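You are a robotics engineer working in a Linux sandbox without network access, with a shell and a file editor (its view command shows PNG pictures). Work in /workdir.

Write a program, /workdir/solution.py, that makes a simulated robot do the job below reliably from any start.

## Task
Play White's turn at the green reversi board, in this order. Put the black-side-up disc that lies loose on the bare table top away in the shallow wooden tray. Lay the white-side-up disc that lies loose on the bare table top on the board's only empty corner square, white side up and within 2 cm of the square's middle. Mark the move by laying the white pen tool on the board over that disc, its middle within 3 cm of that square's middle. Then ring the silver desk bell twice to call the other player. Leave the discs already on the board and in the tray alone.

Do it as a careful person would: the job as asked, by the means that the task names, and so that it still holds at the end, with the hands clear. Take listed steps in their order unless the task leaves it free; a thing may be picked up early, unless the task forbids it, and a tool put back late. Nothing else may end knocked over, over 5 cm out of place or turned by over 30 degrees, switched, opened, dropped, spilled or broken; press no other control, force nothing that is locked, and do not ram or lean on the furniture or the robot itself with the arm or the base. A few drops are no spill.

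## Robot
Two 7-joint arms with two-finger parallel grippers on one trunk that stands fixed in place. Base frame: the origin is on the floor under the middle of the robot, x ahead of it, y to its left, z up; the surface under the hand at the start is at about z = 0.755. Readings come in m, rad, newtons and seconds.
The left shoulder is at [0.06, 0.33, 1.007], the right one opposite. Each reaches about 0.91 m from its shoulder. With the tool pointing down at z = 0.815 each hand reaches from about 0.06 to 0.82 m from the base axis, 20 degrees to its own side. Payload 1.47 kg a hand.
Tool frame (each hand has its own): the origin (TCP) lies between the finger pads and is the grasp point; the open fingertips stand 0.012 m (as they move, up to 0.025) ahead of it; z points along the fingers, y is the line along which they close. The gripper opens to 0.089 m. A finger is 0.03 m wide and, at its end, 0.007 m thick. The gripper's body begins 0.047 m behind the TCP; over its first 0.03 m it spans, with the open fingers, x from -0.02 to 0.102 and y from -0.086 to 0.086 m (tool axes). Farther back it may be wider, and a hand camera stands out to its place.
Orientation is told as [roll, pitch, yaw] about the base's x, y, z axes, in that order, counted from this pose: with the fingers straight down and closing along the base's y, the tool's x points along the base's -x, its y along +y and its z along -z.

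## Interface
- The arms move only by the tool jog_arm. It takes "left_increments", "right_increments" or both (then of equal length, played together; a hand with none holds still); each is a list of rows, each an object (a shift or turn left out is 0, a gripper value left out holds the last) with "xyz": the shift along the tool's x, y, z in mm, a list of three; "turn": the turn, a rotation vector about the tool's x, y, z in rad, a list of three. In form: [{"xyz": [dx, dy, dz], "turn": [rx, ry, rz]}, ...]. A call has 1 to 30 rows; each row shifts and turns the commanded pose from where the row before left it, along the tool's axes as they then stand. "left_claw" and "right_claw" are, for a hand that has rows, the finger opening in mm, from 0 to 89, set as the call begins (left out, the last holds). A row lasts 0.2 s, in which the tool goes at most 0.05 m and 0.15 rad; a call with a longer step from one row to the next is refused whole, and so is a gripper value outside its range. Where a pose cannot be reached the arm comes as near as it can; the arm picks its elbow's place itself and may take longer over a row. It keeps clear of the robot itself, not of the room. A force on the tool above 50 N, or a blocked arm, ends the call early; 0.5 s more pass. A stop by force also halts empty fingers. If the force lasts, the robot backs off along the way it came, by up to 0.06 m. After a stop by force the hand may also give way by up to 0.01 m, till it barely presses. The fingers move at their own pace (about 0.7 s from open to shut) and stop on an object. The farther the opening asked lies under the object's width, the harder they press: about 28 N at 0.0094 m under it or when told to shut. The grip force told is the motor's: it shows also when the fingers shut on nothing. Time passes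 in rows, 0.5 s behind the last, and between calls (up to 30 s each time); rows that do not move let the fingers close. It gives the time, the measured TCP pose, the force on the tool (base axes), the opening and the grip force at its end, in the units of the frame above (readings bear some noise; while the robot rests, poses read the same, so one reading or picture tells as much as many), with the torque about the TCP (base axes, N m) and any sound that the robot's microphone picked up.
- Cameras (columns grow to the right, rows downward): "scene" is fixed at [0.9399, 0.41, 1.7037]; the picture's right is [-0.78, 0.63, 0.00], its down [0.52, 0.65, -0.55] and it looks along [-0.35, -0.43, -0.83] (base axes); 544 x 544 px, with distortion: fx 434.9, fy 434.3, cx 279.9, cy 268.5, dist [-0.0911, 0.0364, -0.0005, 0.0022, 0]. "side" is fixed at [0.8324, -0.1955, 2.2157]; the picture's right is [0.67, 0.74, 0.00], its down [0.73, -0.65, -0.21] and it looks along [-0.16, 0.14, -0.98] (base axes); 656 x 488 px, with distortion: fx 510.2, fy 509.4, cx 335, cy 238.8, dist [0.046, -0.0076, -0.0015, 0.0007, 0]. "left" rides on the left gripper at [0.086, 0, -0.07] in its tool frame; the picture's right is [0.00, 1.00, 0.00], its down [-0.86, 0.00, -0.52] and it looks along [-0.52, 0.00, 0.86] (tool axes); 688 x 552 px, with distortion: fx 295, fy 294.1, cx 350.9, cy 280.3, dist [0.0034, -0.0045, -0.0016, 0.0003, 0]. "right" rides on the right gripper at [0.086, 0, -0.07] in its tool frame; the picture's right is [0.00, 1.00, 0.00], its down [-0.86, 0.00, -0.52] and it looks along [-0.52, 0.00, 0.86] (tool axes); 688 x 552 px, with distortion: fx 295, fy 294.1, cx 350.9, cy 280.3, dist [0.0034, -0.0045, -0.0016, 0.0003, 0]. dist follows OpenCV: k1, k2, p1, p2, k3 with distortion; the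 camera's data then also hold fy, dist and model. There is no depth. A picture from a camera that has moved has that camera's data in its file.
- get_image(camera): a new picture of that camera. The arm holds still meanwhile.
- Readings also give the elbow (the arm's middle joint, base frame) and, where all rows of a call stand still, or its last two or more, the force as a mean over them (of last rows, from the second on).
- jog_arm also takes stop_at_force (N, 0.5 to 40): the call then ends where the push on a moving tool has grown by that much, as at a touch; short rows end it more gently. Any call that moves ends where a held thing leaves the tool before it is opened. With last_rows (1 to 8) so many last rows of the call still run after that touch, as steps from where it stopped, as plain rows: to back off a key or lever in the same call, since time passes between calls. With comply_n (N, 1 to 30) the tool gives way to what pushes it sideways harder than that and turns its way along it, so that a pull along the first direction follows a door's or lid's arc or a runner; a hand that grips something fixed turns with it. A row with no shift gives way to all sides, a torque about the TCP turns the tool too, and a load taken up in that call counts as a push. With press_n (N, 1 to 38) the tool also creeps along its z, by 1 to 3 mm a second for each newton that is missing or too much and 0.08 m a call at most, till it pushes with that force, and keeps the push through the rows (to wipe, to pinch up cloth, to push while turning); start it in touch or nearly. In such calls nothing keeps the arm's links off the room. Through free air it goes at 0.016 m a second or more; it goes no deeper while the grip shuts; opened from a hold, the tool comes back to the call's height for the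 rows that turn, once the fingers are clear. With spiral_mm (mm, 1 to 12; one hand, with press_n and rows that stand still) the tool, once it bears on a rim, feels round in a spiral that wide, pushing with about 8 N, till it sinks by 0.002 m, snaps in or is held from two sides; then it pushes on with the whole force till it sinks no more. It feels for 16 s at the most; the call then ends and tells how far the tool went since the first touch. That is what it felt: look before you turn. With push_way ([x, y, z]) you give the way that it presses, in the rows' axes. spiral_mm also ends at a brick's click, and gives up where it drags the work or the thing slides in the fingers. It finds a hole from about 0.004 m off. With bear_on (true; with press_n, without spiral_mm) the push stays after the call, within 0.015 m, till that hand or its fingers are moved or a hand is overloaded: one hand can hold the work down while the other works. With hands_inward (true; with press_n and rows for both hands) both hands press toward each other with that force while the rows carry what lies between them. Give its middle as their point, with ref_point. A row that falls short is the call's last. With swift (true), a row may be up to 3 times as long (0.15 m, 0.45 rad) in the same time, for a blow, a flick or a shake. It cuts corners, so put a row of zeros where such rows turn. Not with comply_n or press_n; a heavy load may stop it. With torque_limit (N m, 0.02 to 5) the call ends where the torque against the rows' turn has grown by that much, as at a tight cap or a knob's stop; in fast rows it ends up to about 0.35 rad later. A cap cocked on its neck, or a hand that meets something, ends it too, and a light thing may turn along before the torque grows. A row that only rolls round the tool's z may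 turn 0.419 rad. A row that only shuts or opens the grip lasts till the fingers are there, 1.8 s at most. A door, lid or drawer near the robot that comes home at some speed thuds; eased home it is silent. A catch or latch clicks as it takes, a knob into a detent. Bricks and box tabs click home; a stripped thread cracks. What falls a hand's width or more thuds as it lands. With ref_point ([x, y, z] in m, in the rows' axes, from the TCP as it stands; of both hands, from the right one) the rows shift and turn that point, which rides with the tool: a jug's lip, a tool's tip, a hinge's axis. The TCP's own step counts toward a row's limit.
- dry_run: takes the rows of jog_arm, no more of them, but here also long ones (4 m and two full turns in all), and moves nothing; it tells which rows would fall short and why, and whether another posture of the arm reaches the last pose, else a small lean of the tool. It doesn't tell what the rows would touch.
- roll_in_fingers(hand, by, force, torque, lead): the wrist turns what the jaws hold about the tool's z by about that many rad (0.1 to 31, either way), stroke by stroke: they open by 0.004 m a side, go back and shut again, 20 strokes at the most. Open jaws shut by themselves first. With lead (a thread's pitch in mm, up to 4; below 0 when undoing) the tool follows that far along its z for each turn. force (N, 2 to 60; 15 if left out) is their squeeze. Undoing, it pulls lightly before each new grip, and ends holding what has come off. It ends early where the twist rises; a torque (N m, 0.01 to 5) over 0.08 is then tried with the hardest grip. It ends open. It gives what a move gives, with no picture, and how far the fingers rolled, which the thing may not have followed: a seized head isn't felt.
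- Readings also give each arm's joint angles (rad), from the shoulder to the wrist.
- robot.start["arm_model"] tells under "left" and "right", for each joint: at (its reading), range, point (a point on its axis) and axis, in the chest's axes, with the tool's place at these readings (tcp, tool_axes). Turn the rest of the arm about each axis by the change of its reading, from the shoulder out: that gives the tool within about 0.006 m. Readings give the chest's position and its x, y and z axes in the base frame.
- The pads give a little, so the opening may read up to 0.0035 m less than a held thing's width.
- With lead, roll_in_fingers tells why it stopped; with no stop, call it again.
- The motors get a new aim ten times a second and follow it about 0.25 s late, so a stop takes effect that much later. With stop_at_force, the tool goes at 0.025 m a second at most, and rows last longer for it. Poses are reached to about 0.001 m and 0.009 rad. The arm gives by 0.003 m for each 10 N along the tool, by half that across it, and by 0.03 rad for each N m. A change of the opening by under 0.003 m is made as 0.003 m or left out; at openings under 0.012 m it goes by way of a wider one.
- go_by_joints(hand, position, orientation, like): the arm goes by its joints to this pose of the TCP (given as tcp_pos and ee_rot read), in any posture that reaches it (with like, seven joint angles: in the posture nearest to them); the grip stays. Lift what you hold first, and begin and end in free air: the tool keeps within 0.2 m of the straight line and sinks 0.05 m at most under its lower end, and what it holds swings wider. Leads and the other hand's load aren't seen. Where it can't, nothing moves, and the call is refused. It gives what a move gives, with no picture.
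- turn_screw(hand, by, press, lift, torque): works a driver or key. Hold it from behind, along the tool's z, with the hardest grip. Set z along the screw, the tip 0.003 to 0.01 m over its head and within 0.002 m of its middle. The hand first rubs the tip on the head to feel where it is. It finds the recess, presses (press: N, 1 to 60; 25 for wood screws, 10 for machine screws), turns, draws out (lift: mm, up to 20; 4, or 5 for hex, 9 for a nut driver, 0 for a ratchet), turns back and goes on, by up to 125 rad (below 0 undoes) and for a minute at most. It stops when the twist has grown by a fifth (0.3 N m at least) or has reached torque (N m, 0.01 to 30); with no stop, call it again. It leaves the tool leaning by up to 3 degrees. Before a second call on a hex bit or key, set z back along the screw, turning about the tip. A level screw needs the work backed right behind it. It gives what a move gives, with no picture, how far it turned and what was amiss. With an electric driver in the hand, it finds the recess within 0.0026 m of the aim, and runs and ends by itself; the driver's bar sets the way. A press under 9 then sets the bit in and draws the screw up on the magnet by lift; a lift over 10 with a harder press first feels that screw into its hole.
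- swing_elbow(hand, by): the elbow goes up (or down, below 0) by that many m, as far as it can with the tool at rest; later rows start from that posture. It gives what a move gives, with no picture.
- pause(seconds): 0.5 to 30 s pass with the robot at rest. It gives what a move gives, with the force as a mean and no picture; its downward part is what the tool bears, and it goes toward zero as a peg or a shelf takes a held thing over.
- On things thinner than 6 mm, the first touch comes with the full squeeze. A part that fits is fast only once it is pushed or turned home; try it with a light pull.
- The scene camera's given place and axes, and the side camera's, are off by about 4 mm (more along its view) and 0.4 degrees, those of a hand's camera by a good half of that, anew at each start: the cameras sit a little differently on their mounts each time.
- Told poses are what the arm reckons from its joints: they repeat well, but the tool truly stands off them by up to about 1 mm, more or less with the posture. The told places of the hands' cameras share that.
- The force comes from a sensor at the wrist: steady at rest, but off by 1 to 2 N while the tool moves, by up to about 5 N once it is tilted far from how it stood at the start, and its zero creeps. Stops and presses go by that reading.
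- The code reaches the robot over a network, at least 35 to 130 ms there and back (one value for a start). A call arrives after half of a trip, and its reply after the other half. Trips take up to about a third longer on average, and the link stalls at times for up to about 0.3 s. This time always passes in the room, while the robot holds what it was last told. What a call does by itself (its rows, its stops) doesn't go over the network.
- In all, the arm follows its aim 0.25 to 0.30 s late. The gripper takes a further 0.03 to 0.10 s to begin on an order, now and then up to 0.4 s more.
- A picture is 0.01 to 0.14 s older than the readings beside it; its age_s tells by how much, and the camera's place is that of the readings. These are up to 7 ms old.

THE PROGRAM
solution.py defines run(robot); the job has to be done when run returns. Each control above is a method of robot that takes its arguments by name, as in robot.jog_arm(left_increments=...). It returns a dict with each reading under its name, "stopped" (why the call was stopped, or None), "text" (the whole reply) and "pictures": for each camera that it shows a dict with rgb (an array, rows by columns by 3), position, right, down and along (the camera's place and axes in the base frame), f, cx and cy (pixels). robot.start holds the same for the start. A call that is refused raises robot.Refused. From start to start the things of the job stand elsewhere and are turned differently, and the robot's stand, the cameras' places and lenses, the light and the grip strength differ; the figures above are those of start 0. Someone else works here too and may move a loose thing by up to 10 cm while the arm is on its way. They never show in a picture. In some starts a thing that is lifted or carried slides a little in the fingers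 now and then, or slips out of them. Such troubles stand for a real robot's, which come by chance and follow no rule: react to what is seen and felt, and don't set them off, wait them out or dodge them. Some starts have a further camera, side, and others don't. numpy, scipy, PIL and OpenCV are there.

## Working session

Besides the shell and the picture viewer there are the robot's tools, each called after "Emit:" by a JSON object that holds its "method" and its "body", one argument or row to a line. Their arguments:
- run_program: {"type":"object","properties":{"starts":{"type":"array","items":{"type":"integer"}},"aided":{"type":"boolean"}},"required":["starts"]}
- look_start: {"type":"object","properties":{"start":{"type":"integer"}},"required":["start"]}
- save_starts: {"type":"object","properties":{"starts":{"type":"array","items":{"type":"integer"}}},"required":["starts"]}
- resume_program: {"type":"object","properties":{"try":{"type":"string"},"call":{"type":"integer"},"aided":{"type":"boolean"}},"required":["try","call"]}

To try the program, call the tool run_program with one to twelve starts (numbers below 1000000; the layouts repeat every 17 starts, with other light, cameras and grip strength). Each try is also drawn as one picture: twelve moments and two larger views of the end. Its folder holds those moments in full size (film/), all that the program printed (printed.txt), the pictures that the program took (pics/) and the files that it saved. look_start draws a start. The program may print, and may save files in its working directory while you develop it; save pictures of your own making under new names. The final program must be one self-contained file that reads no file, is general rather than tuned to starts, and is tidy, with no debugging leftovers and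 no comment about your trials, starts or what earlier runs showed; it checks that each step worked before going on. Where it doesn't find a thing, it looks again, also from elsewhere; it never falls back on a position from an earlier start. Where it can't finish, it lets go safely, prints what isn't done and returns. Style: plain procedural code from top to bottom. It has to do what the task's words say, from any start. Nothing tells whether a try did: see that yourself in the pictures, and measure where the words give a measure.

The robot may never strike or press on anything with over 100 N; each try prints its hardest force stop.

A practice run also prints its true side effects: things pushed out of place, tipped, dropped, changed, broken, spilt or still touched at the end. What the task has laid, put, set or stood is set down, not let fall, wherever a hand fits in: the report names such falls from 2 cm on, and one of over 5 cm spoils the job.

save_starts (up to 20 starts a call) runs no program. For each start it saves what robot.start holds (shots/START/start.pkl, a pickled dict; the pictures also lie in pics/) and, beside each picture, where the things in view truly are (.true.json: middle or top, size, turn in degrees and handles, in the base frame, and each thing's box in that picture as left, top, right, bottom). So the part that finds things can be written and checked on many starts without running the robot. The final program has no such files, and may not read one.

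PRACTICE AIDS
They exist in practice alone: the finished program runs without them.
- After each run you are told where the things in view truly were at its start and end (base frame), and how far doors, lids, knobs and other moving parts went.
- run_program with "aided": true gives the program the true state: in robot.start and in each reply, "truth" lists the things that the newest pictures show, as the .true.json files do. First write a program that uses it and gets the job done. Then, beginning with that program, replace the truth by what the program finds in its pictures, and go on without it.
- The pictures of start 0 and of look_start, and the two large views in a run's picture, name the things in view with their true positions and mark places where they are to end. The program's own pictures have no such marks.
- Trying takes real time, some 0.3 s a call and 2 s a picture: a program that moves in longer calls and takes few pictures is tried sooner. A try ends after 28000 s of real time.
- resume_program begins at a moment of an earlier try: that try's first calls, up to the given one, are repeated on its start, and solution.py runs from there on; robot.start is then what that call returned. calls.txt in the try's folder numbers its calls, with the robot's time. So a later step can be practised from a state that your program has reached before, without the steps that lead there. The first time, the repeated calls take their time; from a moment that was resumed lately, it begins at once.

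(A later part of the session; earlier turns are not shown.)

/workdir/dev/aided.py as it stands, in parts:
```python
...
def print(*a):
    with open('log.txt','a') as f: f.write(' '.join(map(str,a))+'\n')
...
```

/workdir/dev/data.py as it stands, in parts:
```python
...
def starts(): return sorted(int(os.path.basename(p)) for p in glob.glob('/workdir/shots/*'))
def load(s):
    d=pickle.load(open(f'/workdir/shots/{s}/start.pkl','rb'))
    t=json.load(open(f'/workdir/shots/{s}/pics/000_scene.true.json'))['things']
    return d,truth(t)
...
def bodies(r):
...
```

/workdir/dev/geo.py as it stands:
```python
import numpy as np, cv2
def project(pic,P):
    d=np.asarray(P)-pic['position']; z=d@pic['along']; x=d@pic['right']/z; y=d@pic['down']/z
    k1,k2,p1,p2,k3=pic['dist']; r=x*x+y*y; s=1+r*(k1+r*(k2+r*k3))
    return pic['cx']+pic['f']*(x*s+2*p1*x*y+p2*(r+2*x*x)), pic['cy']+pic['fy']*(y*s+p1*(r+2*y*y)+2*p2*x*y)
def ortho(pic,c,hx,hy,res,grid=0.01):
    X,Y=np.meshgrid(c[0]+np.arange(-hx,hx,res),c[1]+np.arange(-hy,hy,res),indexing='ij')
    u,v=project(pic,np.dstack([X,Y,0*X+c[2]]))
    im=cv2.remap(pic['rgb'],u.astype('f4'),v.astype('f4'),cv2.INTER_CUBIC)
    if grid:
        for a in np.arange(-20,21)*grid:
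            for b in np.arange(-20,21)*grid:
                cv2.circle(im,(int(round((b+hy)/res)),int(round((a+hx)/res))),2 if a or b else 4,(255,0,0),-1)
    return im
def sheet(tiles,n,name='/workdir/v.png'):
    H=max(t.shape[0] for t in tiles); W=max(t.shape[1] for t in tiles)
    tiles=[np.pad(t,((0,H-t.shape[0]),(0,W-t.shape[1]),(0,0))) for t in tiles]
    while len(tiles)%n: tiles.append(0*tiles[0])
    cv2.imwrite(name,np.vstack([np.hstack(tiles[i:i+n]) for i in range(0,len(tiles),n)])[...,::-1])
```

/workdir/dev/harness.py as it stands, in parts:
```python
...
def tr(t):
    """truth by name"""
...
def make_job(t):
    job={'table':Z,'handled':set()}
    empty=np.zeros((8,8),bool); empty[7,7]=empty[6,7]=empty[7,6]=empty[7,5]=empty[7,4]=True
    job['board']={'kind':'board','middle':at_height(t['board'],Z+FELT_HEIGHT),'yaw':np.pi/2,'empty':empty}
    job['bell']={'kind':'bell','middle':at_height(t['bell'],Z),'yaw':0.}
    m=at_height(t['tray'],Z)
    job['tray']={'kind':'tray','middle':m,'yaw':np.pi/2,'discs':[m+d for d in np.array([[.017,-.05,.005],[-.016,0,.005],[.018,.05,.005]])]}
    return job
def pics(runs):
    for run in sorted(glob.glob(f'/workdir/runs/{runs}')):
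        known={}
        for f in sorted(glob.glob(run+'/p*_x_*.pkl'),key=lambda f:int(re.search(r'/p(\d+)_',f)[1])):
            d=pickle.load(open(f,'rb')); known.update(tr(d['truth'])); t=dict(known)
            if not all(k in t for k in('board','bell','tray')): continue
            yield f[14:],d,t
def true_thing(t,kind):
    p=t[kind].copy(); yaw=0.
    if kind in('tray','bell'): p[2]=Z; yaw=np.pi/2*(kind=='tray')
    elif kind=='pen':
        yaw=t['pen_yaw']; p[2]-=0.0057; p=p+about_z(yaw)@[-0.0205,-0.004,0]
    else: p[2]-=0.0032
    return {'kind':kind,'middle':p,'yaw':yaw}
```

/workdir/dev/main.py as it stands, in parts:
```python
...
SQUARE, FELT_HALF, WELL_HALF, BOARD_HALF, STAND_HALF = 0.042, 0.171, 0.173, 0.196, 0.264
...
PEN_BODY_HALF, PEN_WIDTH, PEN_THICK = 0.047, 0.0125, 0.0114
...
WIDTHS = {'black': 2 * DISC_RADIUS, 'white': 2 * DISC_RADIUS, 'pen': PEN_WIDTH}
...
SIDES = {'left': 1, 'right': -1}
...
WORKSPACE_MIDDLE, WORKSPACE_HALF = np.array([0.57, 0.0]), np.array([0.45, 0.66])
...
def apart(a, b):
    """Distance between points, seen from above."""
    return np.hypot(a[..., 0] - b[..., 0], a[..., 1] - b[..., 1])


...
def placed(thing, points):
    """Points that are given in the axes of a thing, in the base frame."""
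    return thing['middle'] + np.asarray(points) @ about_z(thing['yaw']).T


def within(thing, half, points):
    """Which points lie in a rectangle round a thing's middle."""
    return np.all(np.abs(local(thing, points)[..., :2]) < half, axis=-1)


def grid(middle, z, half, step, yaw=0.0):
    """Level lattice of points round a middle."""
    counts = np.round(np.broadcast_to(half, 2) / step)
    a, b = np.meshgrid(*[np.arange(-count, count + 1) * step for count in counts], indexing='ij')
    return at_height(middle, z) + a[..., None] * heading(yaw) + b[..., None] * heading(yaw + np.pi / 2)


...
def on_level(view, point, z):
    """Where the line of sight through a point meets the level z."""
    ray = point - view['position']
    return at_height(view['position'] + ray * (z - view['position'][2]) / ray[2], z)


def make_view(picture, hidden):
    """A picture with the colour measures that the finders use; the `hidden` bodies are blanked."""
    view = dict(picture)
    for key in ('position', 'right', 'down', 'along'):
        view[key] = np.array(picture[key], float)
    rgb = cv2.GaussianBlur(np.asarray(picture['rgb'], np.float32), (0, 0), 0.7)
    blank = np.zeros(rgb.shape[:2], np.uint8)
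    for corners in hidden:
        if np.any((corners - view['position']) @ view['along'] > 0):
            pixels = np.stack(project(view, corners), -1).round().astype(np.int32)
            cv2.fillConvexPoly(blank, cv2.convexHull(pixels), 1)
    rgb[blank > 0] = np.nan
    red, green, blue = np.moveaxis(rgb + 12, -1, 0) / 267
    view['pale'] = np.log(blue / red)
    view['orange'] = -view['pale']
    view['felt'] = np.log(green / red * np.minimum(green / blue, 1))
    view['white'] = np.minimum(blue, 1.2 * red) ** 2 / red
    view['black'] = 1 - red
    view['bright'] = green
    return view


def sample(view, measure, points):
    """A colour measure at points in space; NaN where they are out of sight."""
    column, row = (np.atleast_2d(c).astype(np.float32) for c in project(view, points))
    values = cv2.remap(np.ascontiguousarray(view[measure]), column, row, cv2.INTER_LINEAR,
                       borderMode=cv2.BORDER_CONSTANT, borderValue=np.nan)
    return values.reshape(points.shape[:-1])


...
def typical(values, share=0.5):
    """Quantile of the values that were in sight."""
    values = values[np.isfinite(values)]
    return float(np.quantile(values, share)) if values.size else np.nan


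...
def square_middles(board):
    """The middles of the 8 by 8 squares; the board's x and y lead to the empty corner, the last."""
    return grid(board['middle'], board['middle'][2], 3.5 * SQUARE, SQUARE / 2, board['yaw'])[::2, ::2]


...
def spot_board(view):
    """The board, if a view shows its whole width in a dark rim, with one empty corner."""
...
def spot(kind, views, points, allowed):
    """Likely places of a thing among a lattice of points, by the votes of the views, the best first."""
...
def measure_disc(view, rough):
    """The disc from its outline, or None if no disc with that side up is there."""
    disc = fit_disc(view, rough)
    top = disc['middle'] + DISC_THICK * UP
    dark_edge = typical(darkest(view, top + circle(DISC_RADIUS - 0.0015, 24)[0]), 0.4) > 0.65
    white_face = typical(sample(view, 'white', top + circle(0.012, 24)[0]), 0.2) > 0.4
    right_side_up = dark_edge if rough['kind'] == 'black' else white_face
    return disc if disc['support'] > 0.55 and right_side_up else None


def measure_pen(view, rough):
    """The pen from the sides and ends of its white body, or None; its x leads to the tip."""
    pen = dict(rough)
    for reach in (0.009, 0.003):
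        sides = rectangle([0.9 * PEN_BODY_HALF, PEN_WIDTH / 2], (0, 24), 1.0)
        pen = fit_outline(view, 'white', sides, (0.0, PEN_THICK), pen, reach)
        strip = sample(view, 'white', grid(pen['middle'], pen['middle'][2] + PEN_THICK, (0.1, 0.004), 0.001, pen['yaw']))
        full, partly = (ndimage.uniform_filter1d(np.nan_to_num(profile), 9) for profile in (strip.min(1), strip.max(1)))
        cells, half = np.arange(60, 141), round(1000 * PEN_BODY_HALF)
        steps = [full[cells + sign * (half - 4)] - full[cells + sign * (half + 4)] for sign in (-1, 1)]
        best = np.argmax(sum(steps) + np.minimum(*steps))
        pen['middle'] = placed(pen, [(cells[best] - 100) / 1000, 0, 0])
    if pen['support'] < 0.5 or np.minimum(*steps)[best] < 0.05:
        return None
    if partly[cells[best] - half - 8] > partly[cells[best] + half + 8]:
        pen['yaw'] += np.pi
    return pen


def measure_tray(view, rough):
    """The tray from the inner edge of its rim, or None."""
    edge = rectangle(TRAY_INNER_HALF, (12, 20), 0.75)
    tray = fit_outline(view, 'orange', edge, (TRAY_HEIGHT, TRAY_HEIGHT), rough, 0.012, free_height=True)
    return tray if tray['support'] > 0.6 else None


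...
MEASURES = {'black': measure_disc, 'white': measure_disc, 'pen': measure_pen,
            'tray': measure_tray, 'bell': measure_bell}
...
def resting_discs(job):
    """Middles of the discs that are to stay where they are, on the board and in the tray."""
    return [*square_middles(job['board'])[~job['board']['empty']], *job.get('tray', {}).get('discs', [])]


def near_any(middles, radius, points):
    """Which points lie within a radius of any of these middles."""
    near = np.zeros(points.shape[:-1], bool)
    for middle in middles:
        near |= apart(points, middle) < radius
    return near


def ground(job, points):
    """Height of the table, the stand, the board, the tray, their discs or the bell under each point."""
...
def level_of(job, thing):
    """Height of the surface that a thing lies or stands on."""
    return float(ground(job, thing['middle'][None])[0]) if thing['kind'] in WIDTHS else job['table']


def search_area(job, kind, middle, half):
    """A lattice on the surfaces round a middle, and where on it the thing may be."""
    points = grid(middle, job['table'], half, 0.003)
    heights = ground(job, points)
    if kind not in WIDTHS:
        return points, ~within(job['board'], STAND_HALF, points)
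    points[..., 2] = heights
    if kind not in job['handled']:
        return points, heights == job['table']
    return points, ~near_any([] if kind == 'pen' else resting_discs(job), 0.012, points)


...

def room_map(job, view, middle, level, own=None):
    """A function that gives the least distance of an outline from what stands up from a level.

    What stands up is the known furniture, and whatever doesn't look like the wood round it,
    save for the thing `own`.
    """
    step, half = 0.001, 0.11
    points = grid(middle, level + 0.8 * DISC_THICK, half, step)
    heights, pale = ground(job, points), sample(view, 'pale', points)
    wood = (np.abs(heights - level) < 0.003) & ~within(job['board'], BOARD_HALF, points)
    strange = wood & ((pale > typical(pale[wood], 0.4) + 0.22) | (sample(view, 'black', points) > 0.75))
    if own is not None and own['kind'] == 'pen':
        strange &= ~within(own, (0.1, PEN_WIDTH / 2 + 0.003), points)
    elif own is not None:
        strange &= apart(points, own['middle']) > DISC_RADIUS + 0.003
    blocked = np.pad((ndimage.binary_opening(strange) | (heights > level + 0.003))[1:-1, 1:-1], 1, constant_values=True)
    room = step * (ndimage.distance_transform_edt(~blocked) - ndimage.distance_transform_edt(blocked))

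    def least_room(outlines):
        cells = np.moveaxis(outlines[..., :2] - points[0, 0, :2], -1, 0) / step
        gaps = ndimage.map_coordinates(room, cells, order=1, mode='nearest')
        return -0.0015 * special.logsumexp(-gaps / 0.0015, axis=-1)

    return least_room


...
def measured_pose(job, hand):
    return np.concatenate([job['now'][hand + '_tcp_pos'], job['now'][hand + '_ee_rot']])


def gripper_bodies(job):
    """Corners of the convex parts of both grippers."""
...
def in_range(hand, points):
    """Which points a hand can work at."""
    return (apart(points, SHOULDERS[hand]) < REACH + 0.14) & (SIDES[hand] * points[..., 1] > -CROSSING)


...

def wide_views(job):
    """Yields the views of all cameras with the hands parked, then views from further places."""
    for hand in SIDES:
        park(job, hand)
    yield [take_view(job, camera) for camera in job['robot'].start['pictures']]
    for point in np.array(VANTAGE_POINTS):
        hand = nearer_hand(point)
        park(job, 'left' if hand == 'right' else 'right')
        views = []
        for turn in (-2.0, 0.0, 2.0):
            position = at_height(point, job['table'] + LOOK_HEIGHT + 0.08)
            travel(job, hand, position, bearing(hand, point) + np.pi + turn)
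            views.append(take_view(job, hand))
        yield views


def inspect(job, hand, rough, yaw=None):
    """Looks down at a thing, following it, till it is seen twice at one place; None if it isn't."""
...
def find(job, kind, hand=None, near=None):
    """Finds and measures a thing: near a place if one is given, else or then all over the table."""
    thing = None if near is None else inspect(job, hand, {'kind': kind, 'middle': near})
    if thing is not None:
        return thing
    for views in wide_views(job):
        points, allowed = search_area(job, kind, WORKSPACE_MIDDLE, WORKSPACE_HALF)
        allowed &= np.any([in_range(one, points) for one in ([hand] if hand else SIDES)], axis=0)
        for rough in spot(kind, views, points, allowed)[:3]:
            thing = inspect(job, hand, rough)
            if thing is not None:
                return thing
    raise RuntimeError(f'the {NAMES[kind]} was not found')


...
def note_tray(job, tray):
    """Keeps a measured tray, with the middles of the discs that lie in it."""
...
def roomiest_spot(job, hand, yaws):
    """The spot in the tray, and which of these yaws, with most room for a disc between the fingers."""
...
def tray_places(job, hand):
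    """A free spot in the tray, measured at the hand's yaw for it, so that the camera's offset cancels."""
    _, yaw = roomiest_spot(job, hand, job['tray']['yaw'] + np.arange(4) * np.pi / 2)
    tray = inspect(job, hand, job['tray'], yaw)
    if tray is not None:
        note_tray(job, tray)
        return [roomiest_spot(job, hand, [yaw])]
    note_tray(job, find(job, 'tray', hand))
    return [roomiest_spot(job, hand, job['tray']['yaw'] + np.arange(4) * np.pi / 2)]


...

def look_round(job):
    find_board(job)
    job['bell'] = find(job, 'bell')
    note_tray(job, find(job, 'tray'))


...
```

Emit:
{"method": "run_program", "body": {
  "starts": [115,116,117,118],
  "aided": true
}}

```text
start 115: the program ran to its end; ended at 86 s after 58 calls; force stops 0; side effects: none; picture: runs/014_start115/film.png
truly, at the start (base frame, m): reversi disc middle [0.412, 0.117, 0.728], turned 152.0 degrees; disc tray top [0.595, 0.15, 0.729], turned -90.0 degrees; reversi disc middle [0.496, 0.047, 0.728], turned 53.0 degrees; board square a eight top [0.653, -0.103, 0.778], turned -90.0 degrees; pen tool middle [0.384, -0.057, 0.73], turned -90.0 degrees; reversi board middle [0.8, -0.25, 0.769], turned -90.0 degrees; bell plunger middle [0.79, 0.12, 0.783], slid to -0.0 (shut 0.0, open 0.005); reversi disc middle [0.652, -0.189, 0.781], turned 78.0 degrees; reversi disc middle [0.651, -0.228, 0.781], turned -171.0 degrees; reversi disc middle [0.654, -0.271, 0.781], turned -60.0 degrees; reversi disc middle [0.613, 0.2, 0.733], turned -90.0 degrees; reversi disc middle [0.579, 0.15, 0.733], turned -40.0 degrees; reversi disc middle [0.651, -0.313, 0.781], turned -23.0 degrees; reversi disc middle [0.693, -0.187, 0.781], turned -70.0 degrees;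 disc tray middle [0.595, 0.15, 0.733], turned -90.0 degrees; reversi disc middle [0.695, -0.143, 0.781], turned 179.0 degrees
truly, at the end (base frame, m): reversi disc middle [0.412, 0.117, 0.728], turned 152.0 degrees; disc tray top [0.595, 0.15, 0.729], turned -90.0 degrees; reversi disc middle [0.496, 0.047, 0.728], turned 53.0 degrees; board square a eight top [0.653, -0.103, 0.778], turned -90.0 degrees; pen tool middle [0.384, -0.057, 0.73], turned -90.0 degrees; reversi board middle [0.8, -0.25, 0.769], turned -90.0 degrees; bell plunger middle [0.79, 0.12, 0.783], slid to -0.0 (shut 0.0, open 0.005); hand gel cap middle [0.558, -0.63, 0.805], turned -70.0 degrees; hand gel bottle middle [0.558, -0.63, 0.764], turned -70.0 degrees; tablet middle [0.658, -0.657, 0.801], turned -118.0 degrees; reversi disc middle [0.655, -0.399, 0.781], turned 88.0 degrees; reversi disc middle [0.653, -0.354, 0.781], turned 51.0 degrees; tablet stand middle [0.658, -0.657, 0.775], turned -118.0 degrees; reversi disc middle [0.651, -0.313, 0.781], turned -23.0 degrees; reversi disc middle [0.696, -0.4, 0.781], turned -77.0 degrees; black clock key middle [0.402, -0.896, 0.779], slid to -0.0 (shut 0.0, open 0.004)
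truly, parts that move: bell plunger slides from 0 (shut) to 5 (open) mm: -0 at the start, -0 to -0 on the way, -0 at the end; black clock key slides from 0 (shut) to 4 (open) mm: -0 at the start, -0 to -0 on the way, -0 at the end; tablet volume minus key slides from 0 (shut) to 1 (open) mm: -0 at the start, -0 to -0 on the way, -0 at the end; tablet volume plus key slides from 0 (shut) to 1 (open) mm: -0 at the start, -0 to -0 on the way, -0 at the end; tablet power key slides from 0 (shut) to 1 (open) mm: -0 at the start, -0 to -0 on the way, -0 at the end; white clock key slides from 0 (shut) to 4 (open) mm: -0 at the start, -0 to -0 on the way, -0 at the end; clock pause key slides from 0 (shut) to 2 (open) mm: -0 at the start, -0 to -0 on the way, -0 at the end; clock power switch slides from 0 (shut) to 18 (open) mm: 0 at the start, 0 to 0 on the way, 0 at the end
White's turn is played.

start 116: the program ran to its end; ended at 86 s after 58 calls; force stops 0; side effects: none; picture: runs/014_start116/film.png
truly, at the start (base frame, m): reversi disc middle [0.435, 0.081, 0.728], turned 73.0 degrees; disc tray top [0.595, 0.1, 0.729], turned -90.0 degrees; reversi disc middle [0.449, -0.041, 0.728], turned 92.0 degrees; board square a eight top [0.653, -0.153, 0.778], turned -90.0 degrees; pen tool middle [0.402, -0.115, 0.73], turned -90.0 degrees; reversi board middle [0.8, -0.3, 0.769], turned -90.0 degrees; bell plunger middle [0.79, 0.07, 0.783], slid to -0.0 (shut 0.0, open 0.005); reversi disc middle [0.651, -0.278, 0.781], turned -171.0 degrees; reversi disc middle [0.654, -0.32, 0.781], turned -60.0 degrees; reversi disc middle [0.652, -0.239, 0.781], turned 78.0 degrees; reversi disc middle [0.651, -0.363, 0.781], turned -23.0 degrees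; reversi disc middle [0.694, -0.28, 0.781], turned 41.0 degrees; reversi disc middle [0.695, -0.319, 0.781], turned 115.0 degrees; reversi disc middle [0.654, -0.404, 0.781], turned 51.0 degrees; reversi disc middle [0.693, -0.236, 0.781], turned -70.0 degrees; reversi disc middle [0.697, -0.361, 0.781], turned -134.0 degrees
truly, at the end (base frame, m): reversi disc middle [0.435, 0.081, 0.728], turned 73.0 degrees; disc tray top [0.595, 0.1, 0.729], turned -90.0 degrees; reversi disc middle [0.449, -0.041, 0.728], turned 92.0 degrees; board square a eight top [0.653, -0.153, 0.778], turned -90.0 degrees; pen tool middle [0.402, -0.115, 0.73], turned -90.0 degrees; reversi board middle [0.8, -0.3, 0.769], turned -90.0 degrees; bell plunger middle [0.79, 0.07, 0.783], slid to -0.0 (shut 0.0, open 0.005); hand gel cap middle [0.558, -0.68, 0.805], turned -70.0 degrees; hand gel bottle middle [0.558, -0.68, 0.764], turned -70.0 degrees; reversi disc middle [0.655, -0.449, 0.781], turned 88.0 degrees; reversi disc middle [0.654, -0.404, 0.781], turned 51.0 degrees; reversi disc middle [0.651, -0.363, 0.781], turned -23.0 degrees; tablet middle [0.658, -0.706, 0.801], turned -118.0 degrees; reversi disc middle [0.696, -0.449, 0.781], turned -77.0 degrees; reversi disc middle [0.654, -0.32, 0.781], turned -60.0 degrees; reversi disc middle [0.695, -0.407, 0.781], turned 14.0 degrees
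truly, parts that move: bell plunger slides from 0 (shut) to 5 (open) mm: -0 at the start, -0 to -0 on the way, -0 at the end; tablet volume minus key slides from 0 (shut) to 1 (open) mm: -0 at the start, -0 to -0 on the way, -0 at the end; tablet volume plus key slides from 0 (shut) to 1 (open) mm: -0 at the start, -0 to -0 on the way, -0 at the end; tablet power key slides from 0 (shut) to 1 (open) mm: -0 at the start, -0 to -0 on the way, -0 at the end; black clock key slides from 0 (shut) to 4 (open) mm: -0 at the start, -0 to -0 on the way, -0 at the end; clock pause key slides from 0 (shut) to 2 (open) mm: -0 at the start, -0 to -0 on the way, -0 at the end; clock reset key slides from 0 (shut) to 2 (open) mm: -0 at the start, -0 to -0 on the way, -0 at the end; white clock key slides from 0 (shut) to 4 (open) mm: -0 at the start, -0 to -0 on the way, -0 at the end
White's turn is played.

start 117: the program ran to its end; ended at 95 s after 60 calls; force stops 0; side effects: none; picture: runs/014_start117/film.png
truly, at the start (base frame, m): reversi disc middle [0.313, 0.09, 0.728], turned -119.0 degrees; disc tray top [0.545, 0.15, 0.729], turned -90.0 degrees; reversi disc middle [0.41, 0.001, 0.728], turned 116.0 degrees; board square a eight top [0.603, -0.103, 0.778], turned -90.0 degrees; pen tool middle [0.294, -0.071, 0.73], turned -90.0 degrees; reversi board middle [0.75, -0.25, 0.769], turned -90.0 degrees; bell plunger middle [0.74, 0.12, 0.783], slid to -0.0 (shut 0.0, open 0.005); reversi disc middle [0.601, -0.228, 0.781], turned -171.0 degrees; reversi disc middle [0.604, -0.271, 0.781], turned -60.0 degrees; reversi disc middle [0.602, -0.189, 0.781], turned 78.0 degrees; reversi disc middle [0.601, -0.313, 0.781], turned -23.0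 degrees; reversi disc middle [0.644, -0.23, 0.781], turned 41.0 degrees; reversi disc middle [0.645, -0.269, 0.781], turned 115.0 degrees; reversi disc middle [0.643, -0.187, 0.781], turned -70.0 degrees; reversi disc middle [0.647, -0.311, 0.781], turned -134.0 degrees; reversi disc middle [0.603, -0.354, 0.781], turned 51.0 degrees
truly, at the end (base frame, m): reversi disc middle [0.313, 0.09, 0.728], turned -119.0 degrees; disc tray top [0.545, 0.15, 0.729], turned -90.0 degrees; reversi disc middle [0.41, 0.001, 0.728], turned 116.0 degrees; board square a eight top [0.603, -0.103, 0.778], turned -90.0 degrees; pen tool middle [0.294, -0.071, 0.73], turned -90.0 degrees; reversi board middle [0.75, -0.25, 0.769], turned -90.0 degrees; bell plunger middle [0.74, 0.12, 0.783], slid to -0.0 (shut 0.0, open 0.005); hand gel cap middle [0.508, -0.63, 0.805], turned -70.0 degrees; hand gel bottle middle [0.508, -0.63, 0.764], turned -70.0 degrees; tablet middle [0.608, -0.657, 0.801], turned -118.0 degrees; reversi disc middle [0.605, -0.399, 0.781], turned 88.0 degrees; reversi disc middle [0.603, -0.354, 0.781], turned 51.0 degrees; tablet stand middle [0.608, -0.657, 0.775], turned -118.0 degrees; reversi disc middle [0.646, -0.4, 0.781], turned -77.0 degrees; reversi disc middle [0.601, -0.313, 0.781], turned -23.0 degrees; reversi disc middle [0.645, -0.357, 0.781], turned 14.0 degrees
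truly, parts that move: bell plunger slides from 0 (shut) to 5 (open) mm: -0 at the start, -0 to -0 on the way, -0 at the end; white score peg slides from 0 (shut) to 136 (open) mm: -0 at the start, -0 to -0 on the way, -0 at the end; tablet volume minus key slides from 0 (shut) to 1 (open) mm: -0 at the start, -0 to -0 on the way, -0 at the end; tablet volume plus key slides from 0 (shut) to 1 (open) mm: -0 at the start, -0 to -0 on the way, -0 at the end; tablet power key slides from 0 (shut) to 1 (open) mm: -0 at the start, -0 to -0 on the way, -0 at the end; black clock key slides from 0 (shut) to 4 (open) mm: -0 at the start, -0 to -0 on the way, -0 at the end; clock pause key slides from 0 (shut) to 2 (open) mm: -0 at the start, -0 to -0 on the way, -0 at the end; clock power switch slides from 0 (shut) to 18 (open) mm: 0 at the start, 0 to 0 on the way, 0 at the end
White's turn is played.

start 118: the program ran to its end; ended at 97 s after 60 calls; force stops 0; side effects: none; picture: runs/014_start118/film.png
truly, at the start (base frame, m): reversi disc middle [0.358, 0.152, 0.728], turned -86.0 degrees; disc tray top [0.545, 0.2, 0.729], turned -90.0 degrees; reversi disc middle [0.387, 0.042, 0.728], turned 84.0 degrees; board square a eight top [0.603, -0.053, 0.778], turned -90.0 degrees; pen tool middle [0.34, 0.0, 0.73], turned -90.0 degrees; reversi board middle [0.75, -0.2, 0.769], turned -90.0 degrees; bell plunger middle [0.74, 0.17, 0.783], slid to -0.0 (shut 0.0, open 0.005); reversi disc middle [0.602, -0.139, 0.781], turned 78.0 degrees; reversi disc middle [0.601, -0.178, 0.781], turned -171.0 degrees; reversi disc middle [0.645, -0.093, 0.781], turned 179.0 degrees; reversi disc middle [0.643, -0.137, 0.781], turned -70.0 degrees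; reversi disc middle [0.604, -0.221, 0.781], turned -60.0 degrees; reversi disc middle [0.644, -0.18, 0.781], turned 41.0 degrees; reversi disc middle [0.645, -0.219, 0.781], turned 115.0 degrees; reversi disc middle [0.601, -0.263, 0.781], turned -23.0 degrees; reversi disc middle [0.687, -0.136, 0.781], turned 142.0 degrees
truly, at the end (base frame, m): reversi disc middle [0.358, 0.152, 0.728], turned -86.0 degrees; disc tray top [0.545, 0.2, 0.729], turned -90.0 degrees; reversi disc middle [0.387, 0.042, 0.728], turned 84.0 degrees; board square a eight top [0.603, -0.053, 0.778], turned -90.0 degrees; pen tool middle [0.34, 0.0, 0.73], turned -90.0 degrees; reversi board middle [0.75, -0.2, 0.769], turned -90.0 degrees; bell plunger middle [0.74, 0.17, 0.783], slid to -0.0 (shut 0.0, open 0.005); hand gel cap middle [0.508, -0.58, 0.805], turned -70.0 degrees; hand gel bottle middle [0.508, -0.58, 0.764], turned -70.0 degrees; tablet middle [0.608, -0.607, 0.801], turned -118.0 degrees; tablet stand middle [0.608, -0.607, 0.775], turned -118.0 degrees; reversi disc middle [0.605, -0.349, 0.781], turned 88.0 degrees; black clock key middle [0.352, -0.846, 0.779], slid to -0.0 (shut 0.0, open 0.004); reversi disc middle [0.603, -0.304, 0.781], turned 51.0 degrees; reversi disc middle [0.646, -0.35, 0.781], turned -77.0 degrees; reversi disc middle [0.601, -0.263, 0.781], turned -23.0 degrees
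truly, parts that move: bell plunger slides from 0 (shut) to 5 (open) mm: -0 at the start, -0 to -0 on the way, -0 at the end; black clock key slides from 0 (shut) to 4 (open) mm: -0 at the start, -0 to -0 on the way, -0 at the end; white score peg slides from 0 (shut) to 136 (open) mm: -0 at the start, -0 to -0 on the way, -0 at the end; black score peg slides from 0 (shut) to 136 (open) mm: 34 at the start, 34 to 34 on the way, 34 at the end; tablet volume minus key slides from 0 (shut) to 1 (open) mm: -0 at the start, -0 to -0 on the way, -0 at the end; tablet volume plus key slides from 0 (shut) to 1 (open) mm: -0 at the start, -0 to -0 on the way, -0 at the end; tablet power key slides from 0 (shut) to 1 (open) mm: -0 at the start, -0 to -0 on the way, -0 at the end; clock pause key slides from 0 (shut) to 2 (open) mm: -0 at the start, -0 to -0 on the way, -0 at the end
White's turn is played.
```

```bash
cd /workdir/dev && cat > t_fp.py <<'E'
from harness import *
from geo import sheet,ortho
from multiprocessing import Pool
kinds=sys.argv[2:] or ['black','white','pen','tray','bell']
def one(run):
    rng=np.random.default_rng(1); out=[]
    for f,d,t in pics(run):
        if d['cam'] not in('left','right') or not 0.98<d['pic']['position'][2]<1.04: continue
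        tcp=np.array(d['reading'][d['cam']+'_tcp_pos']); v=make_view(d['pic'],bodies(d['reading']))
        for kind in kinds:
            th=true_thing(t,kind); job=make_job(t)
            job['handled']={kind} if kind in WIDTHS else set()
            if kind=='black' and t['white'][2]>0.77 or kind=='white' and apart(t['pen'],t['white'])<0.04: continue
            if kind=='pen' and t['white'][2]>0.77: job['board']['empty'][7,7]=False
            if kind=='black': job['tray']['discs']=job['tray']['discs']
            hit=False
            for c in spot(kind,[v],*search_area(job,kind,tcp+rng.uniform(-.01,.01,3),0.2))[:4]:
                m=MEASURES[kind](v,c)
                if m is None or abs(m['middle'][2]-level_of(job,m))>0.025: continue
                if apart(m['middle'],th['middle'])<0.012: hit=hit or m['support']
                else: out.append(('FP',kind,f,m['support'],m['middle'],ortho(d['pic'],m['middle']+[0,0,.006],.075,.075,.001,0)))
            if apart(th['middle'],tcp)<0.07: out.append(('TP' if hit else 'MISS',kind+('+' if th['middle'][2]>Z+.003 else ''),f,hit,th['middle'],ortho(d['pic'],th['middle']+[0,0,.006],.075,.075,.001,0)))
    return out
if __name__=='__main__':
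    runs=[r[14:] for r in sorted(glob.glob('/workdir/runs/'+sys.argv[1]))]
    with Pool(2) as p: R=sum(p.map(one,runs),[])
    for key in sorted({r[:2] for r in R}):
        a=np.array([r[3] for r in R if r[:2]==key],float); print(key,len(a),np.quantile(a,[0,.05,.5,1]).round(2))
    bad=[r for r in R if r[0]!='TP']; T=[]
    for r in bad[:60]:
        im=r[5].copy(); cv2.putText(im,f'{r[0]} {r[1]} {r[3]:.2f}',(2,12),0,.4,(255,0,0)); cv2.putText(im,r[2][2:3]+r[2][9:16],(2,145),0,.4,(255,0,0)); T.append(im)
    T and sheet(T,10)
E
time python t_fp.py '01[234]_*'
```

```text
('FP', 'black') 13 [0.56 0.56 0.69 1.  ]
('FP', 'pen') 38 [0.5  0.5  0.54 0.94]
('FP', 'tray') 24 [0.61 0.61 0.63 0.69]
('FP', 'white') 7 [0.56 0.56 0.56 1.  ]
('TP', 'bell') 70 [0.69 0.69 0.72 1.  ]
('TP', 'black') 109 [1. 1. 1. 1.]
('TP', 'black+') 51 [0.73 0.76 0.83 0.94]
('TP', 'pen') 80 [0.65 0.89 1.   1.  ]
('TP', 'pen+') 44 [0.71 0.77 0.81 1.  ]
('TP', 'tray') 115 [1. 1. 1. 1.]
('TP', 'white') 119 [1. 1. 1. 1.]
('TP', 'white+') 41 [0.79 0.81 1.   1.  ]
real	1m17.459s
user	2m28.569s
sys	0m2.339s
```

View /workdir/v.png

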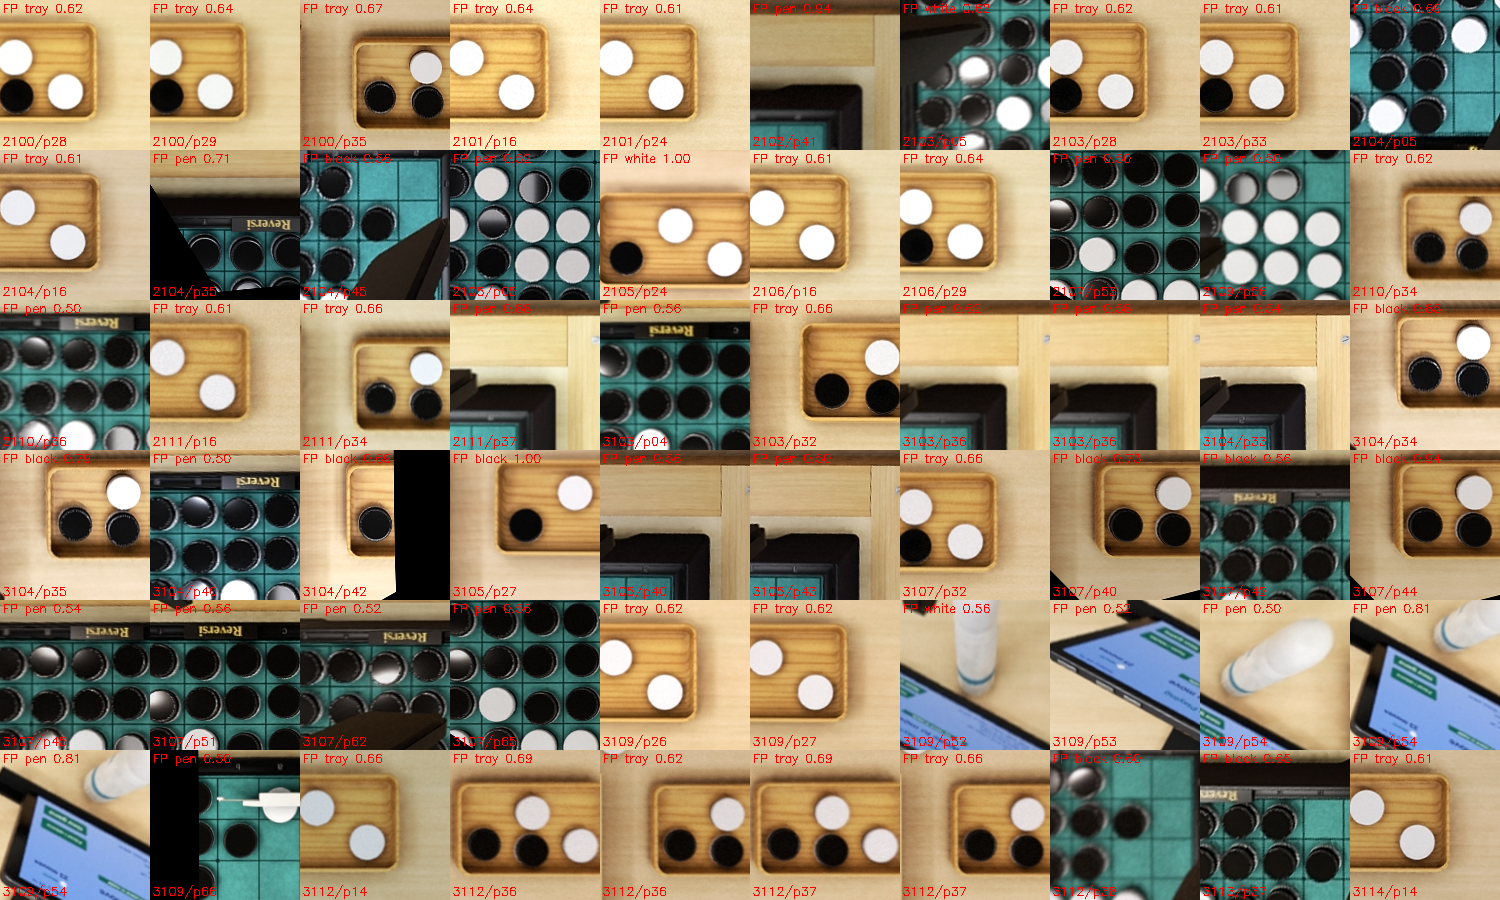

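```bash
cd /workdir/dev && cat > t_penf.py <<'E'
from harness import *
from multiprocessing import Pool
def one(run):
    rng=np.random.default_rng(1); out=[]
    for f,d,t in pics(run):
        if d['cam'] not in('left','right'): continue
        low=d['pic']['position'][2]<0.98
        tcp=np.array(d['reading'][d['cam']+'_tcp_pos']); v=make_view(d['pic'],bodies(d['reading']))
        th=true_thing(t,'pen'); job=make_job(t); job['handled']={'pen'}
        if t['white'][2]>0.77: job['board']['empty'][7,7]=False
        if low: C=[th] if apart(th['middle'],tcp)<0.03 else []
        else: C=spot('pen',[v],*search_area(job,'pen',tcp+rng.uniform(-.01,.01,3),0.2))[:4]
        for c in C:
            m=measure_pen(v,c)
            if m is None:
                if low: print('low miss',f)
                continue
            line=np.linspace(-.04,.04,17)[:,None]*[1,0,0]+[0,0,PEN_THICK]
            body=sample(v,'white',placed(m,line)); pale=sample(v,'pale',placed(m,line))
            side=np.fmax(*[sample(v,'white',placed(m,line+[0,s*0.012,-0.006])) for s in(-1,1)])
            ok=apart(m['middle'],th['middle'])<0.012
            out.append([ok+2*(ok and low)+4*(ok and apart(th['middle'],tcp)>0.07),m['support'],typical(body,.3),typical(body-side,.4),typical(pale),typical(body-side,.4)/typical(body,.3),f])
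    return out
if __name__=='__main__':
    runs=[r[14:] for r in sorted(glob.glob('/workdir/runs/'+sys.argv[1]))]
    with Pool(2) as p: R=sum(p.map(one,runs),[])
    A=np.array([r[:6] for r in R],float)
    for k in np.unique(A[:,0]): print(k,(A[:,0]==k).sum(),'\n',np.nanquantile(A[A[:,0]==k,1:],[0,.05,.5,.95,1],axis=0).round(2))
    for r in R:
        if r[0]==0 and r[2]>0.3 and r[3]>0.05: print(np.round(r[1:6],2),r[6])
E
python t_penf.py '01[234]_*'
```

```text
0.0 63 
 [[ 0.5   0.17 -0.45 -0.41 -1.61]
 [ 0.5   0.2  -0.11 -0.36 -0.4 ]
 [ 0.54  0.46 -0.   -0.01 -0.  ]
 [ 0.8   0.88  0.08  0.61  0.16]
 [ 0.94  0.92  0.31  1.09  0.54]]
1.0 165 
 [[ 0.5   0.7   0.11 -0.06  0.14]
 [ 0.57  0.73  0.14 -0.05  0.16]
 [ 0.9   0.82  0.44 -0.03  0.56]
 [ 1.    1.    0.57  0.04  0.66]
 [ 1.    1.04  0.62  0.05  0.74]]
3.0 44 
 [[ 0.69  0.51  0.36 -0.09  0.52]
 [ 0.93  0.58  0.37 -0.08  0.54]
 [ 1.    0.69  0.43 -0.04  0.62]
 [ 1.    0.81  0.52  0.02  0.75]
 [ 1.    0.83  0.55  0.03  0.77]]
5.0 142 
 [[ 0.62  0.65  0.32 -0.12  0.47]
 [ 0.73  0.72  0.43 -0.06  0.56]
 [ 0.92  0.83  0.53 -0.03  0.63]
 [ 1.    0.98  0.6   0.01  0.68]
 [ 1.    1.    0.63  0.05  0.7 ]]
[0.67 0.35 0.07 0.53 0.19] 012_start110/p31_x_right.pkl
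[ 0.58  0.55  0.08 -0.13  0.14] 013_start107/p03_x_left.pkl
[ 0.58  0.58  0.09 -0.12  0.15] 013_start107/p07_x_left.pkl
[ 0.5   0.59  0.08 -0.11  0.13] 013_start107/p36_x_left.pkl
[ 0.5   0.56  0.08 -0.11  0.14] 013_start107/p54_x_left.pkl
[ 0.85  0.57  0.31 -0.12  0.54] 013_start109/p36_x_left.pkl
```

```bash
cd /workdir/dev && python - <<'E'
s=open('main.py').read()
def rep(a,b,n=1):
    global s
    assert s.count(a)==n,(a,s.count(a))
    s=s.replace(a,b)
rep("view['white'] = np.minimum(blue, 1.2 * red) ** 2 / red","view['white'] = np.clip(2.4 * red - blue, 0, blue) ** 2 / red")
rep("""    if pen['support'] < 0.5 or np.minimum(*steps)[best] < 0.05:
""","""    lanes = sample(view, 'white', grid(pen['middle'], pen['middle'][2] + 0.007, (0.04, 0.012), 0.004, pen['yaw']))
    stands_out = typical(lanes[:, 3] - np.fmax(lanes[:, 0], lanes[:, -1]), 0.6) > 0.2
    if pen['support'] < 0.45 or np.minimum(*steps)[best] < 0.05 or not stands_out:
""")
rep("tray['support'] > 0.6 ","tray['support'] > 0.8 ")
rep("disc['support'] > 0.55 and","disc['support'] > 0.62 and")
open('main.py','w').write(s)
E
sed -i "s/bad=\[r for r in R if r\[0\]!='TP'\]/bad=[r for r in R if r[0]!='TP' or r[3]<0.7 and r[1]!='bell']/" t_fp.py; python t_fp.py '01[234]_*' pen white; python t_penf.py '01[234]_*'
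```

```text
('FP', 'pen') 4 [0.5  0.5  0.65 0.79]
('FP', 'white') 2 [0.67 0.68 0.83 1.  ]
('MISS', 'white+') 17 [0. 0. 0. 0.]
('TP', 'pen') 80 [0.69 0.88 1.   1.  ]
('TP', 'pen+') 44 [0.71 0.71 0.79 1.  ]
('TP', 'white') 119 [1. 1. 1. 1.]
('TP', 'white+') 24 [0.65 0.65 1.   1.  ]
0.0 7 
 [[ 0.5   0.01 -0.1  -0.12 -5.73]
 [ 0.5   0.01 -0.09 -0.09 -5.36]
 [ 0.79  0.03 -0.07  0.64 -2.9 ]
 [ 0.84  0.44  0.24  0.7   0.55]
 [ 0.85  0.57  0.31  0.71  0.55]]
1.0 178 
 [[ 0.5   0.7   0.08 -0.06  0.1 ]
 [ 0.69  0.73  0.12 -0.05  0.15]
 [ 0.84  0.82  0.43 -0.03  0.55]
 [ 1.    1.    0.57  0.04  0.66]
 [ 1.    1.04  0.62  0.05  0.74]]
3.0 44 
 [[ 0.69  0.51  0.36 -0.09  0.52]
 [ 0.93  0.58  0.37 -0.08  0.54]
 [ 1.    0.69  0.43 -0.04  0.62]
 [ 1.    0.81  0.52  0.02  0.75]
 [ 1.    0.83  0.55  0.03  0.77]]
5.0 142 
 [[ 0.62  0.65  0.32 -0.12  0.47]
 [ 0.73  0.72  0.43 -0.06  0.56]
 [ 0.92  0.83  0.53 -0.03  0.63]
 [ 1.    0.98  0.6   0.01  0.68]
 [ 1.    1.    0.63  0.05  0.7 ]]
[ 0.85  0.57  0.31 -0.12  0.54] 013_start109/p36_x_left.pkl
```

View /workdir/v.png

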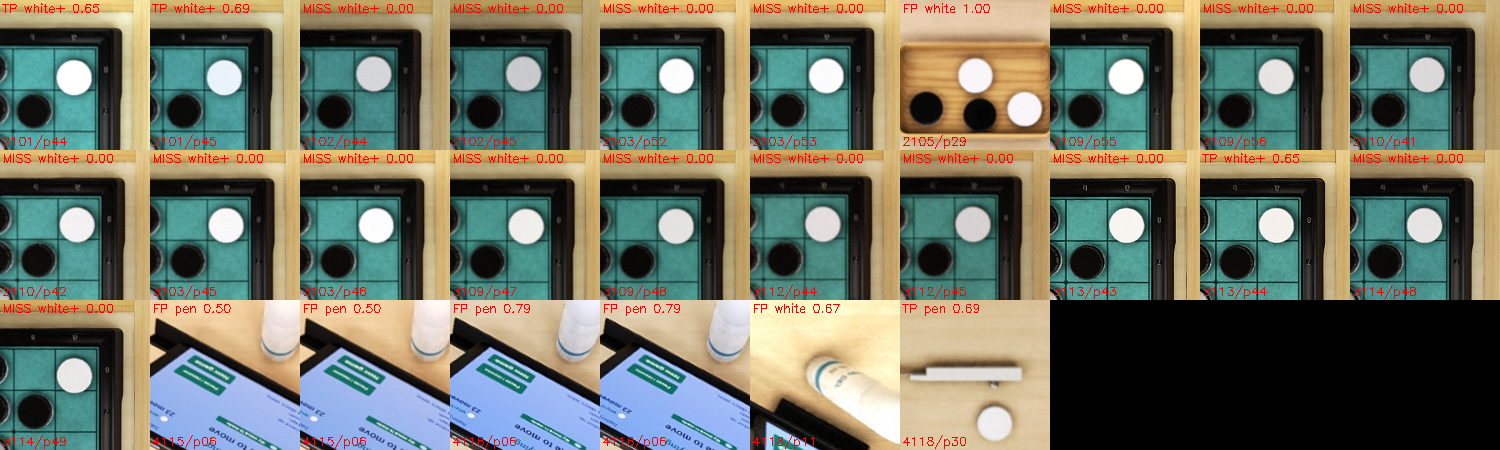

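```bash
cd /workdir/dev && python - <<'E'
s=open('main.py').read()
def rep(a,b,n=1):
    global s
    assert s.count(a)==n,(a,s.count(a))
    s=s.replace(a,b)
rep("view['white'] = np.clip(2.4 * red - blue, 0, blue) ** 2 / red","view['white'] = np.minimum(blue, 1.2 * red) ** 2 / red")
rep("""    lanes = sample(view, 'white', grid(pen['middle'], pen['middle'][2] + 0.007, (0.04, 0.012), 0.004, pen['yaw']))
    stands_out = typical(lanes[:, 3] - np.fmax(lanes[:, 0], lanes[:, -1]), 0.6) > 0.2
    if pen['support'] < 0.45 or np.minimum(*steps)[best] < 0.05 or not stands_out:
""","""    lanes = grid(pen['middle'], pen['middle'][2] + 0.007, (0.04, 0.012), 0.004, pen['yaw'])
    right, body, left = sample(view, 'white', lanes[:, ::3]).T
    stands_out = typical(body - np.fmax(left, right), 0.6) > 0.2 and typical(sample(view, 'pale', lanes[:, 3])) < 0.25
    if pen['support'] < 0.45 or np.minimum(*steps)[best] < 0.05 or not stands_out:
""")
open('main.py','w').write(s)
E
sed -i "s/r\[3\]<0.7 and/r[3]<0.76 and/" t_fp.py; python t_fp.py '01[234]_*'
```

```text
('FP', 'black') 9 [0.65 0.66 0.73 1.  ]
('FP', 'white') 2 [0.62 0.64 0.81 1.  ]
('TP', 'bell') 70 [0.69 0.69 0.72 1.  ]
('TP', 'black') 109 [1. 1. 1. 1.]
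('TP', 'black+') 51 [0.73 0.76 0.83 0.94]
('TP', 'pen') 80 [0.65 0.89 1.   1.  ]
('TP', 'pen+') 44 [0.71 0.77 0.81 1.  ]
('TP', 'tray') 115 [1. 1. 1. 1.]
('TP', 'white') 119 [1. 1. 1. 1.]
('TP', 'white+') 41 [0.79 0.81 1.   1.  ]
```

View /workdir/v.png

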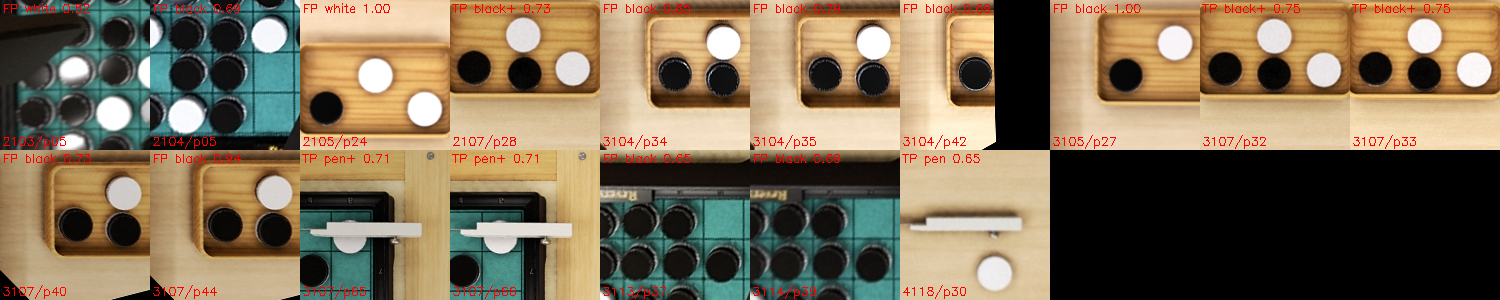

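```bash
cd /workdir/dev && python - <<'E'
s=open('main.py').read()
a=s.index('def search_area'); b=s.index('def room_map')
s=s[:a]+'''def possible(job, kind, points):
    """Which points a thing may be at: on the bare table or, once handled, anywhere but in another disc's place."""
    if kind not in WIDTHS:
        return ~within(job['board'], STAND_HALF, points)
    if kind not in job['handled']:
        return ground(job, points) == job['table']
    return ~near_any([] if kind == 'pen' else resting_discs(job), 0.02, points)


def search_area(job, kind, middle, half):
    """A lattice on the surfaces round a middle, and where on it the thing may be."""
    points = grid(middle, job['table'], half, 0.003)
    if kind in WIDTHS:
        points[..., 2] = ground(job, points)
    return points, possible(job, kind, points)


def observe(job, view, rough):
    """The thing that a close view shows at or near a rough place, or None."""
    kind = rough['kind']
    likely = spot(kind, [view], *search_area(job, kind, rough['middle'], 0.2))[:4]
    for candidate in sorted(likely, key=lambda thing: apart(thing['middle'], rough['middle'])):
        thing = MEASURES[kind](view, candidate)
        if thing is not None and possible(job, kind, thing['middle'][None])[0]:
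            return dict(thing, middle=on_level(view, thing['middle'], level_of(job, thing)), view=view)
    return None


'''+s[b:]
s=s.replace("return tray if tray['support'] > 0.8 else None","return tray if tray['support'] > 0.8 and abs(tray['middle'][2] - rough['middle'][2]) < 0.025 else None")
open('main.py','w').write(s)
E
cat > t_rank.py <<'E'
from harness import *
import data,time
from multiprocessing import Pool
def rank(job,kind,views,t):
    pts,al=search_area(job,kind,WORKSPACE_MIDDLE,WORKSPACE_HALF)
    hand={'black':'left','white':'right','pen':'right'}.get(kind)
    al&=np.any([in_range(h,pts) for h in([hand] if hand else SIDES)],axis=0)
    c=spot(kind,views,pts,al); th=true_thing(t,kind)
    r=[i for i,x in enumerate(c) if apart(x['middle'],th['middle'])<0.1]
    return min(r[0],9) if r else 9
def one(s):
    d,_=data.load(s); t=tr(_['raw']); job=make_job(t); B=bodies(d)
    V={k:make_view(p,B) for k,p in d['pictures'].items()}
    return [[rank(job,k,[v for n,v in V.items() if n not in drop],t) for k in('black','white','pen','tray','bell')] for drop in((),('side',))]
if __name__=='__main__':
    S=data.starts()[:51]
    with Pool(2) as p: R=np.array(p.map(one,S))
    for j,n in enumerate(('all','noside')):
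        print(n,{k:np.bincount(R[:,j,i],minlength=4).tolist() for i,k in enumerate(('black','white','pen','tray','bell'))})
E
time python t_rank.py
```

```text
all {'black': [51, 0, 0, 0], 'white': [51, 0, 0, 0], 'pen': [51, 0, 0, 0], 'tray': [51, 0, 0, 0], 'bell': [50, 1, 0, 0]}
noside {'black': [51, 0, 0, 0], 'white': [51, 0, 0, 0], 'pen': [51, 0, 0, 0], 'tray': [51, 0, 0, 0], 'bell': [43, 4, 3, 1]}
real	3m12.194s
user	5m15.213s
sys	0m28.348s
```

```bash
cd /workdir/dev && python - <<'E'
s=open('main.py').read()
def rep(a,b,n=1):
    global s
    assert s.count(a)==n,(a,s.count(a))
    s=s.replace(a,b)
rep('''def wide_views(job):
    """Yields the views of all cameras with the hands parked, then views from further places."""
''','''def wide_views(job, anew=False):
    """Yields sets of views: the first pictures (unless anew), new ones with the hands parked, then from elsewhere."""
    if not anew:
        yield job['first views']
''')
rep('''    for views in wide_views(job):
        points, allowed''','''    for views in wide_views(job, anew=near is not None):
        points, allowed''')
rep('''    tray = inspect(job, hand, job['tray'], yaw)
    if tray is not None:
        note_tray(job, tray)
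        return [roomiest_spot(job, hand, [yaw])]
    note_tray(job, find(job, 'tray', hand))
    return [roomiest_spot(job, hand, job['tray']['yaw'] + np.arange(4) * np.pi / 2)]
''','''    note_tray(job, inspect(job, hand, job['tray'], yaw) or find(job, 'tray', hand, job['tray']['middle']))
    return [roomiest_spot(job, hand, job['tray']['yaw'] + np.arange(4) * np.pi / 2)]
''')
rep('''    """A free spot in the tray, measured at the hand's yaw for it, so that the camera's offset cancels."""''','''    """A free spot in the tray, measured at the hand's yaw for it, so that what is left of the offset cancels."""''')
rep('''def look_round(job):
''','''def look_round(job):
    job['first views'] = [make_view(picture, gripper_bodies(job)) for picture in job['robot'].start['pictures'].values()]
''')
open('main.py','w').write(s)
E
cat > t_board2.py <<'E'
from harness import *
import data
R=[]
for s in data.starts():
    d,_=data.load(s); t=tr(_['raw']); B=bodies(d); row=[]
    for k in('scene','side','left','right'):
        b=spot_board(make_view(d['pictures'][k],B))
        row.append(np.nan if b is None else apart(square_middles(b)[7,7],t['square']))
    R.append(row)
R=np.array(R); print(np.isfinite(R).sum(0),np.nanmax(R,0),(~np.isfinite(R).any(1)).sum())
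E
python t_board2.py 2>&1 | tail -1
```

```text
[77 74  0 63] [0.0184 0.0119    nan 0.0231] 0
```

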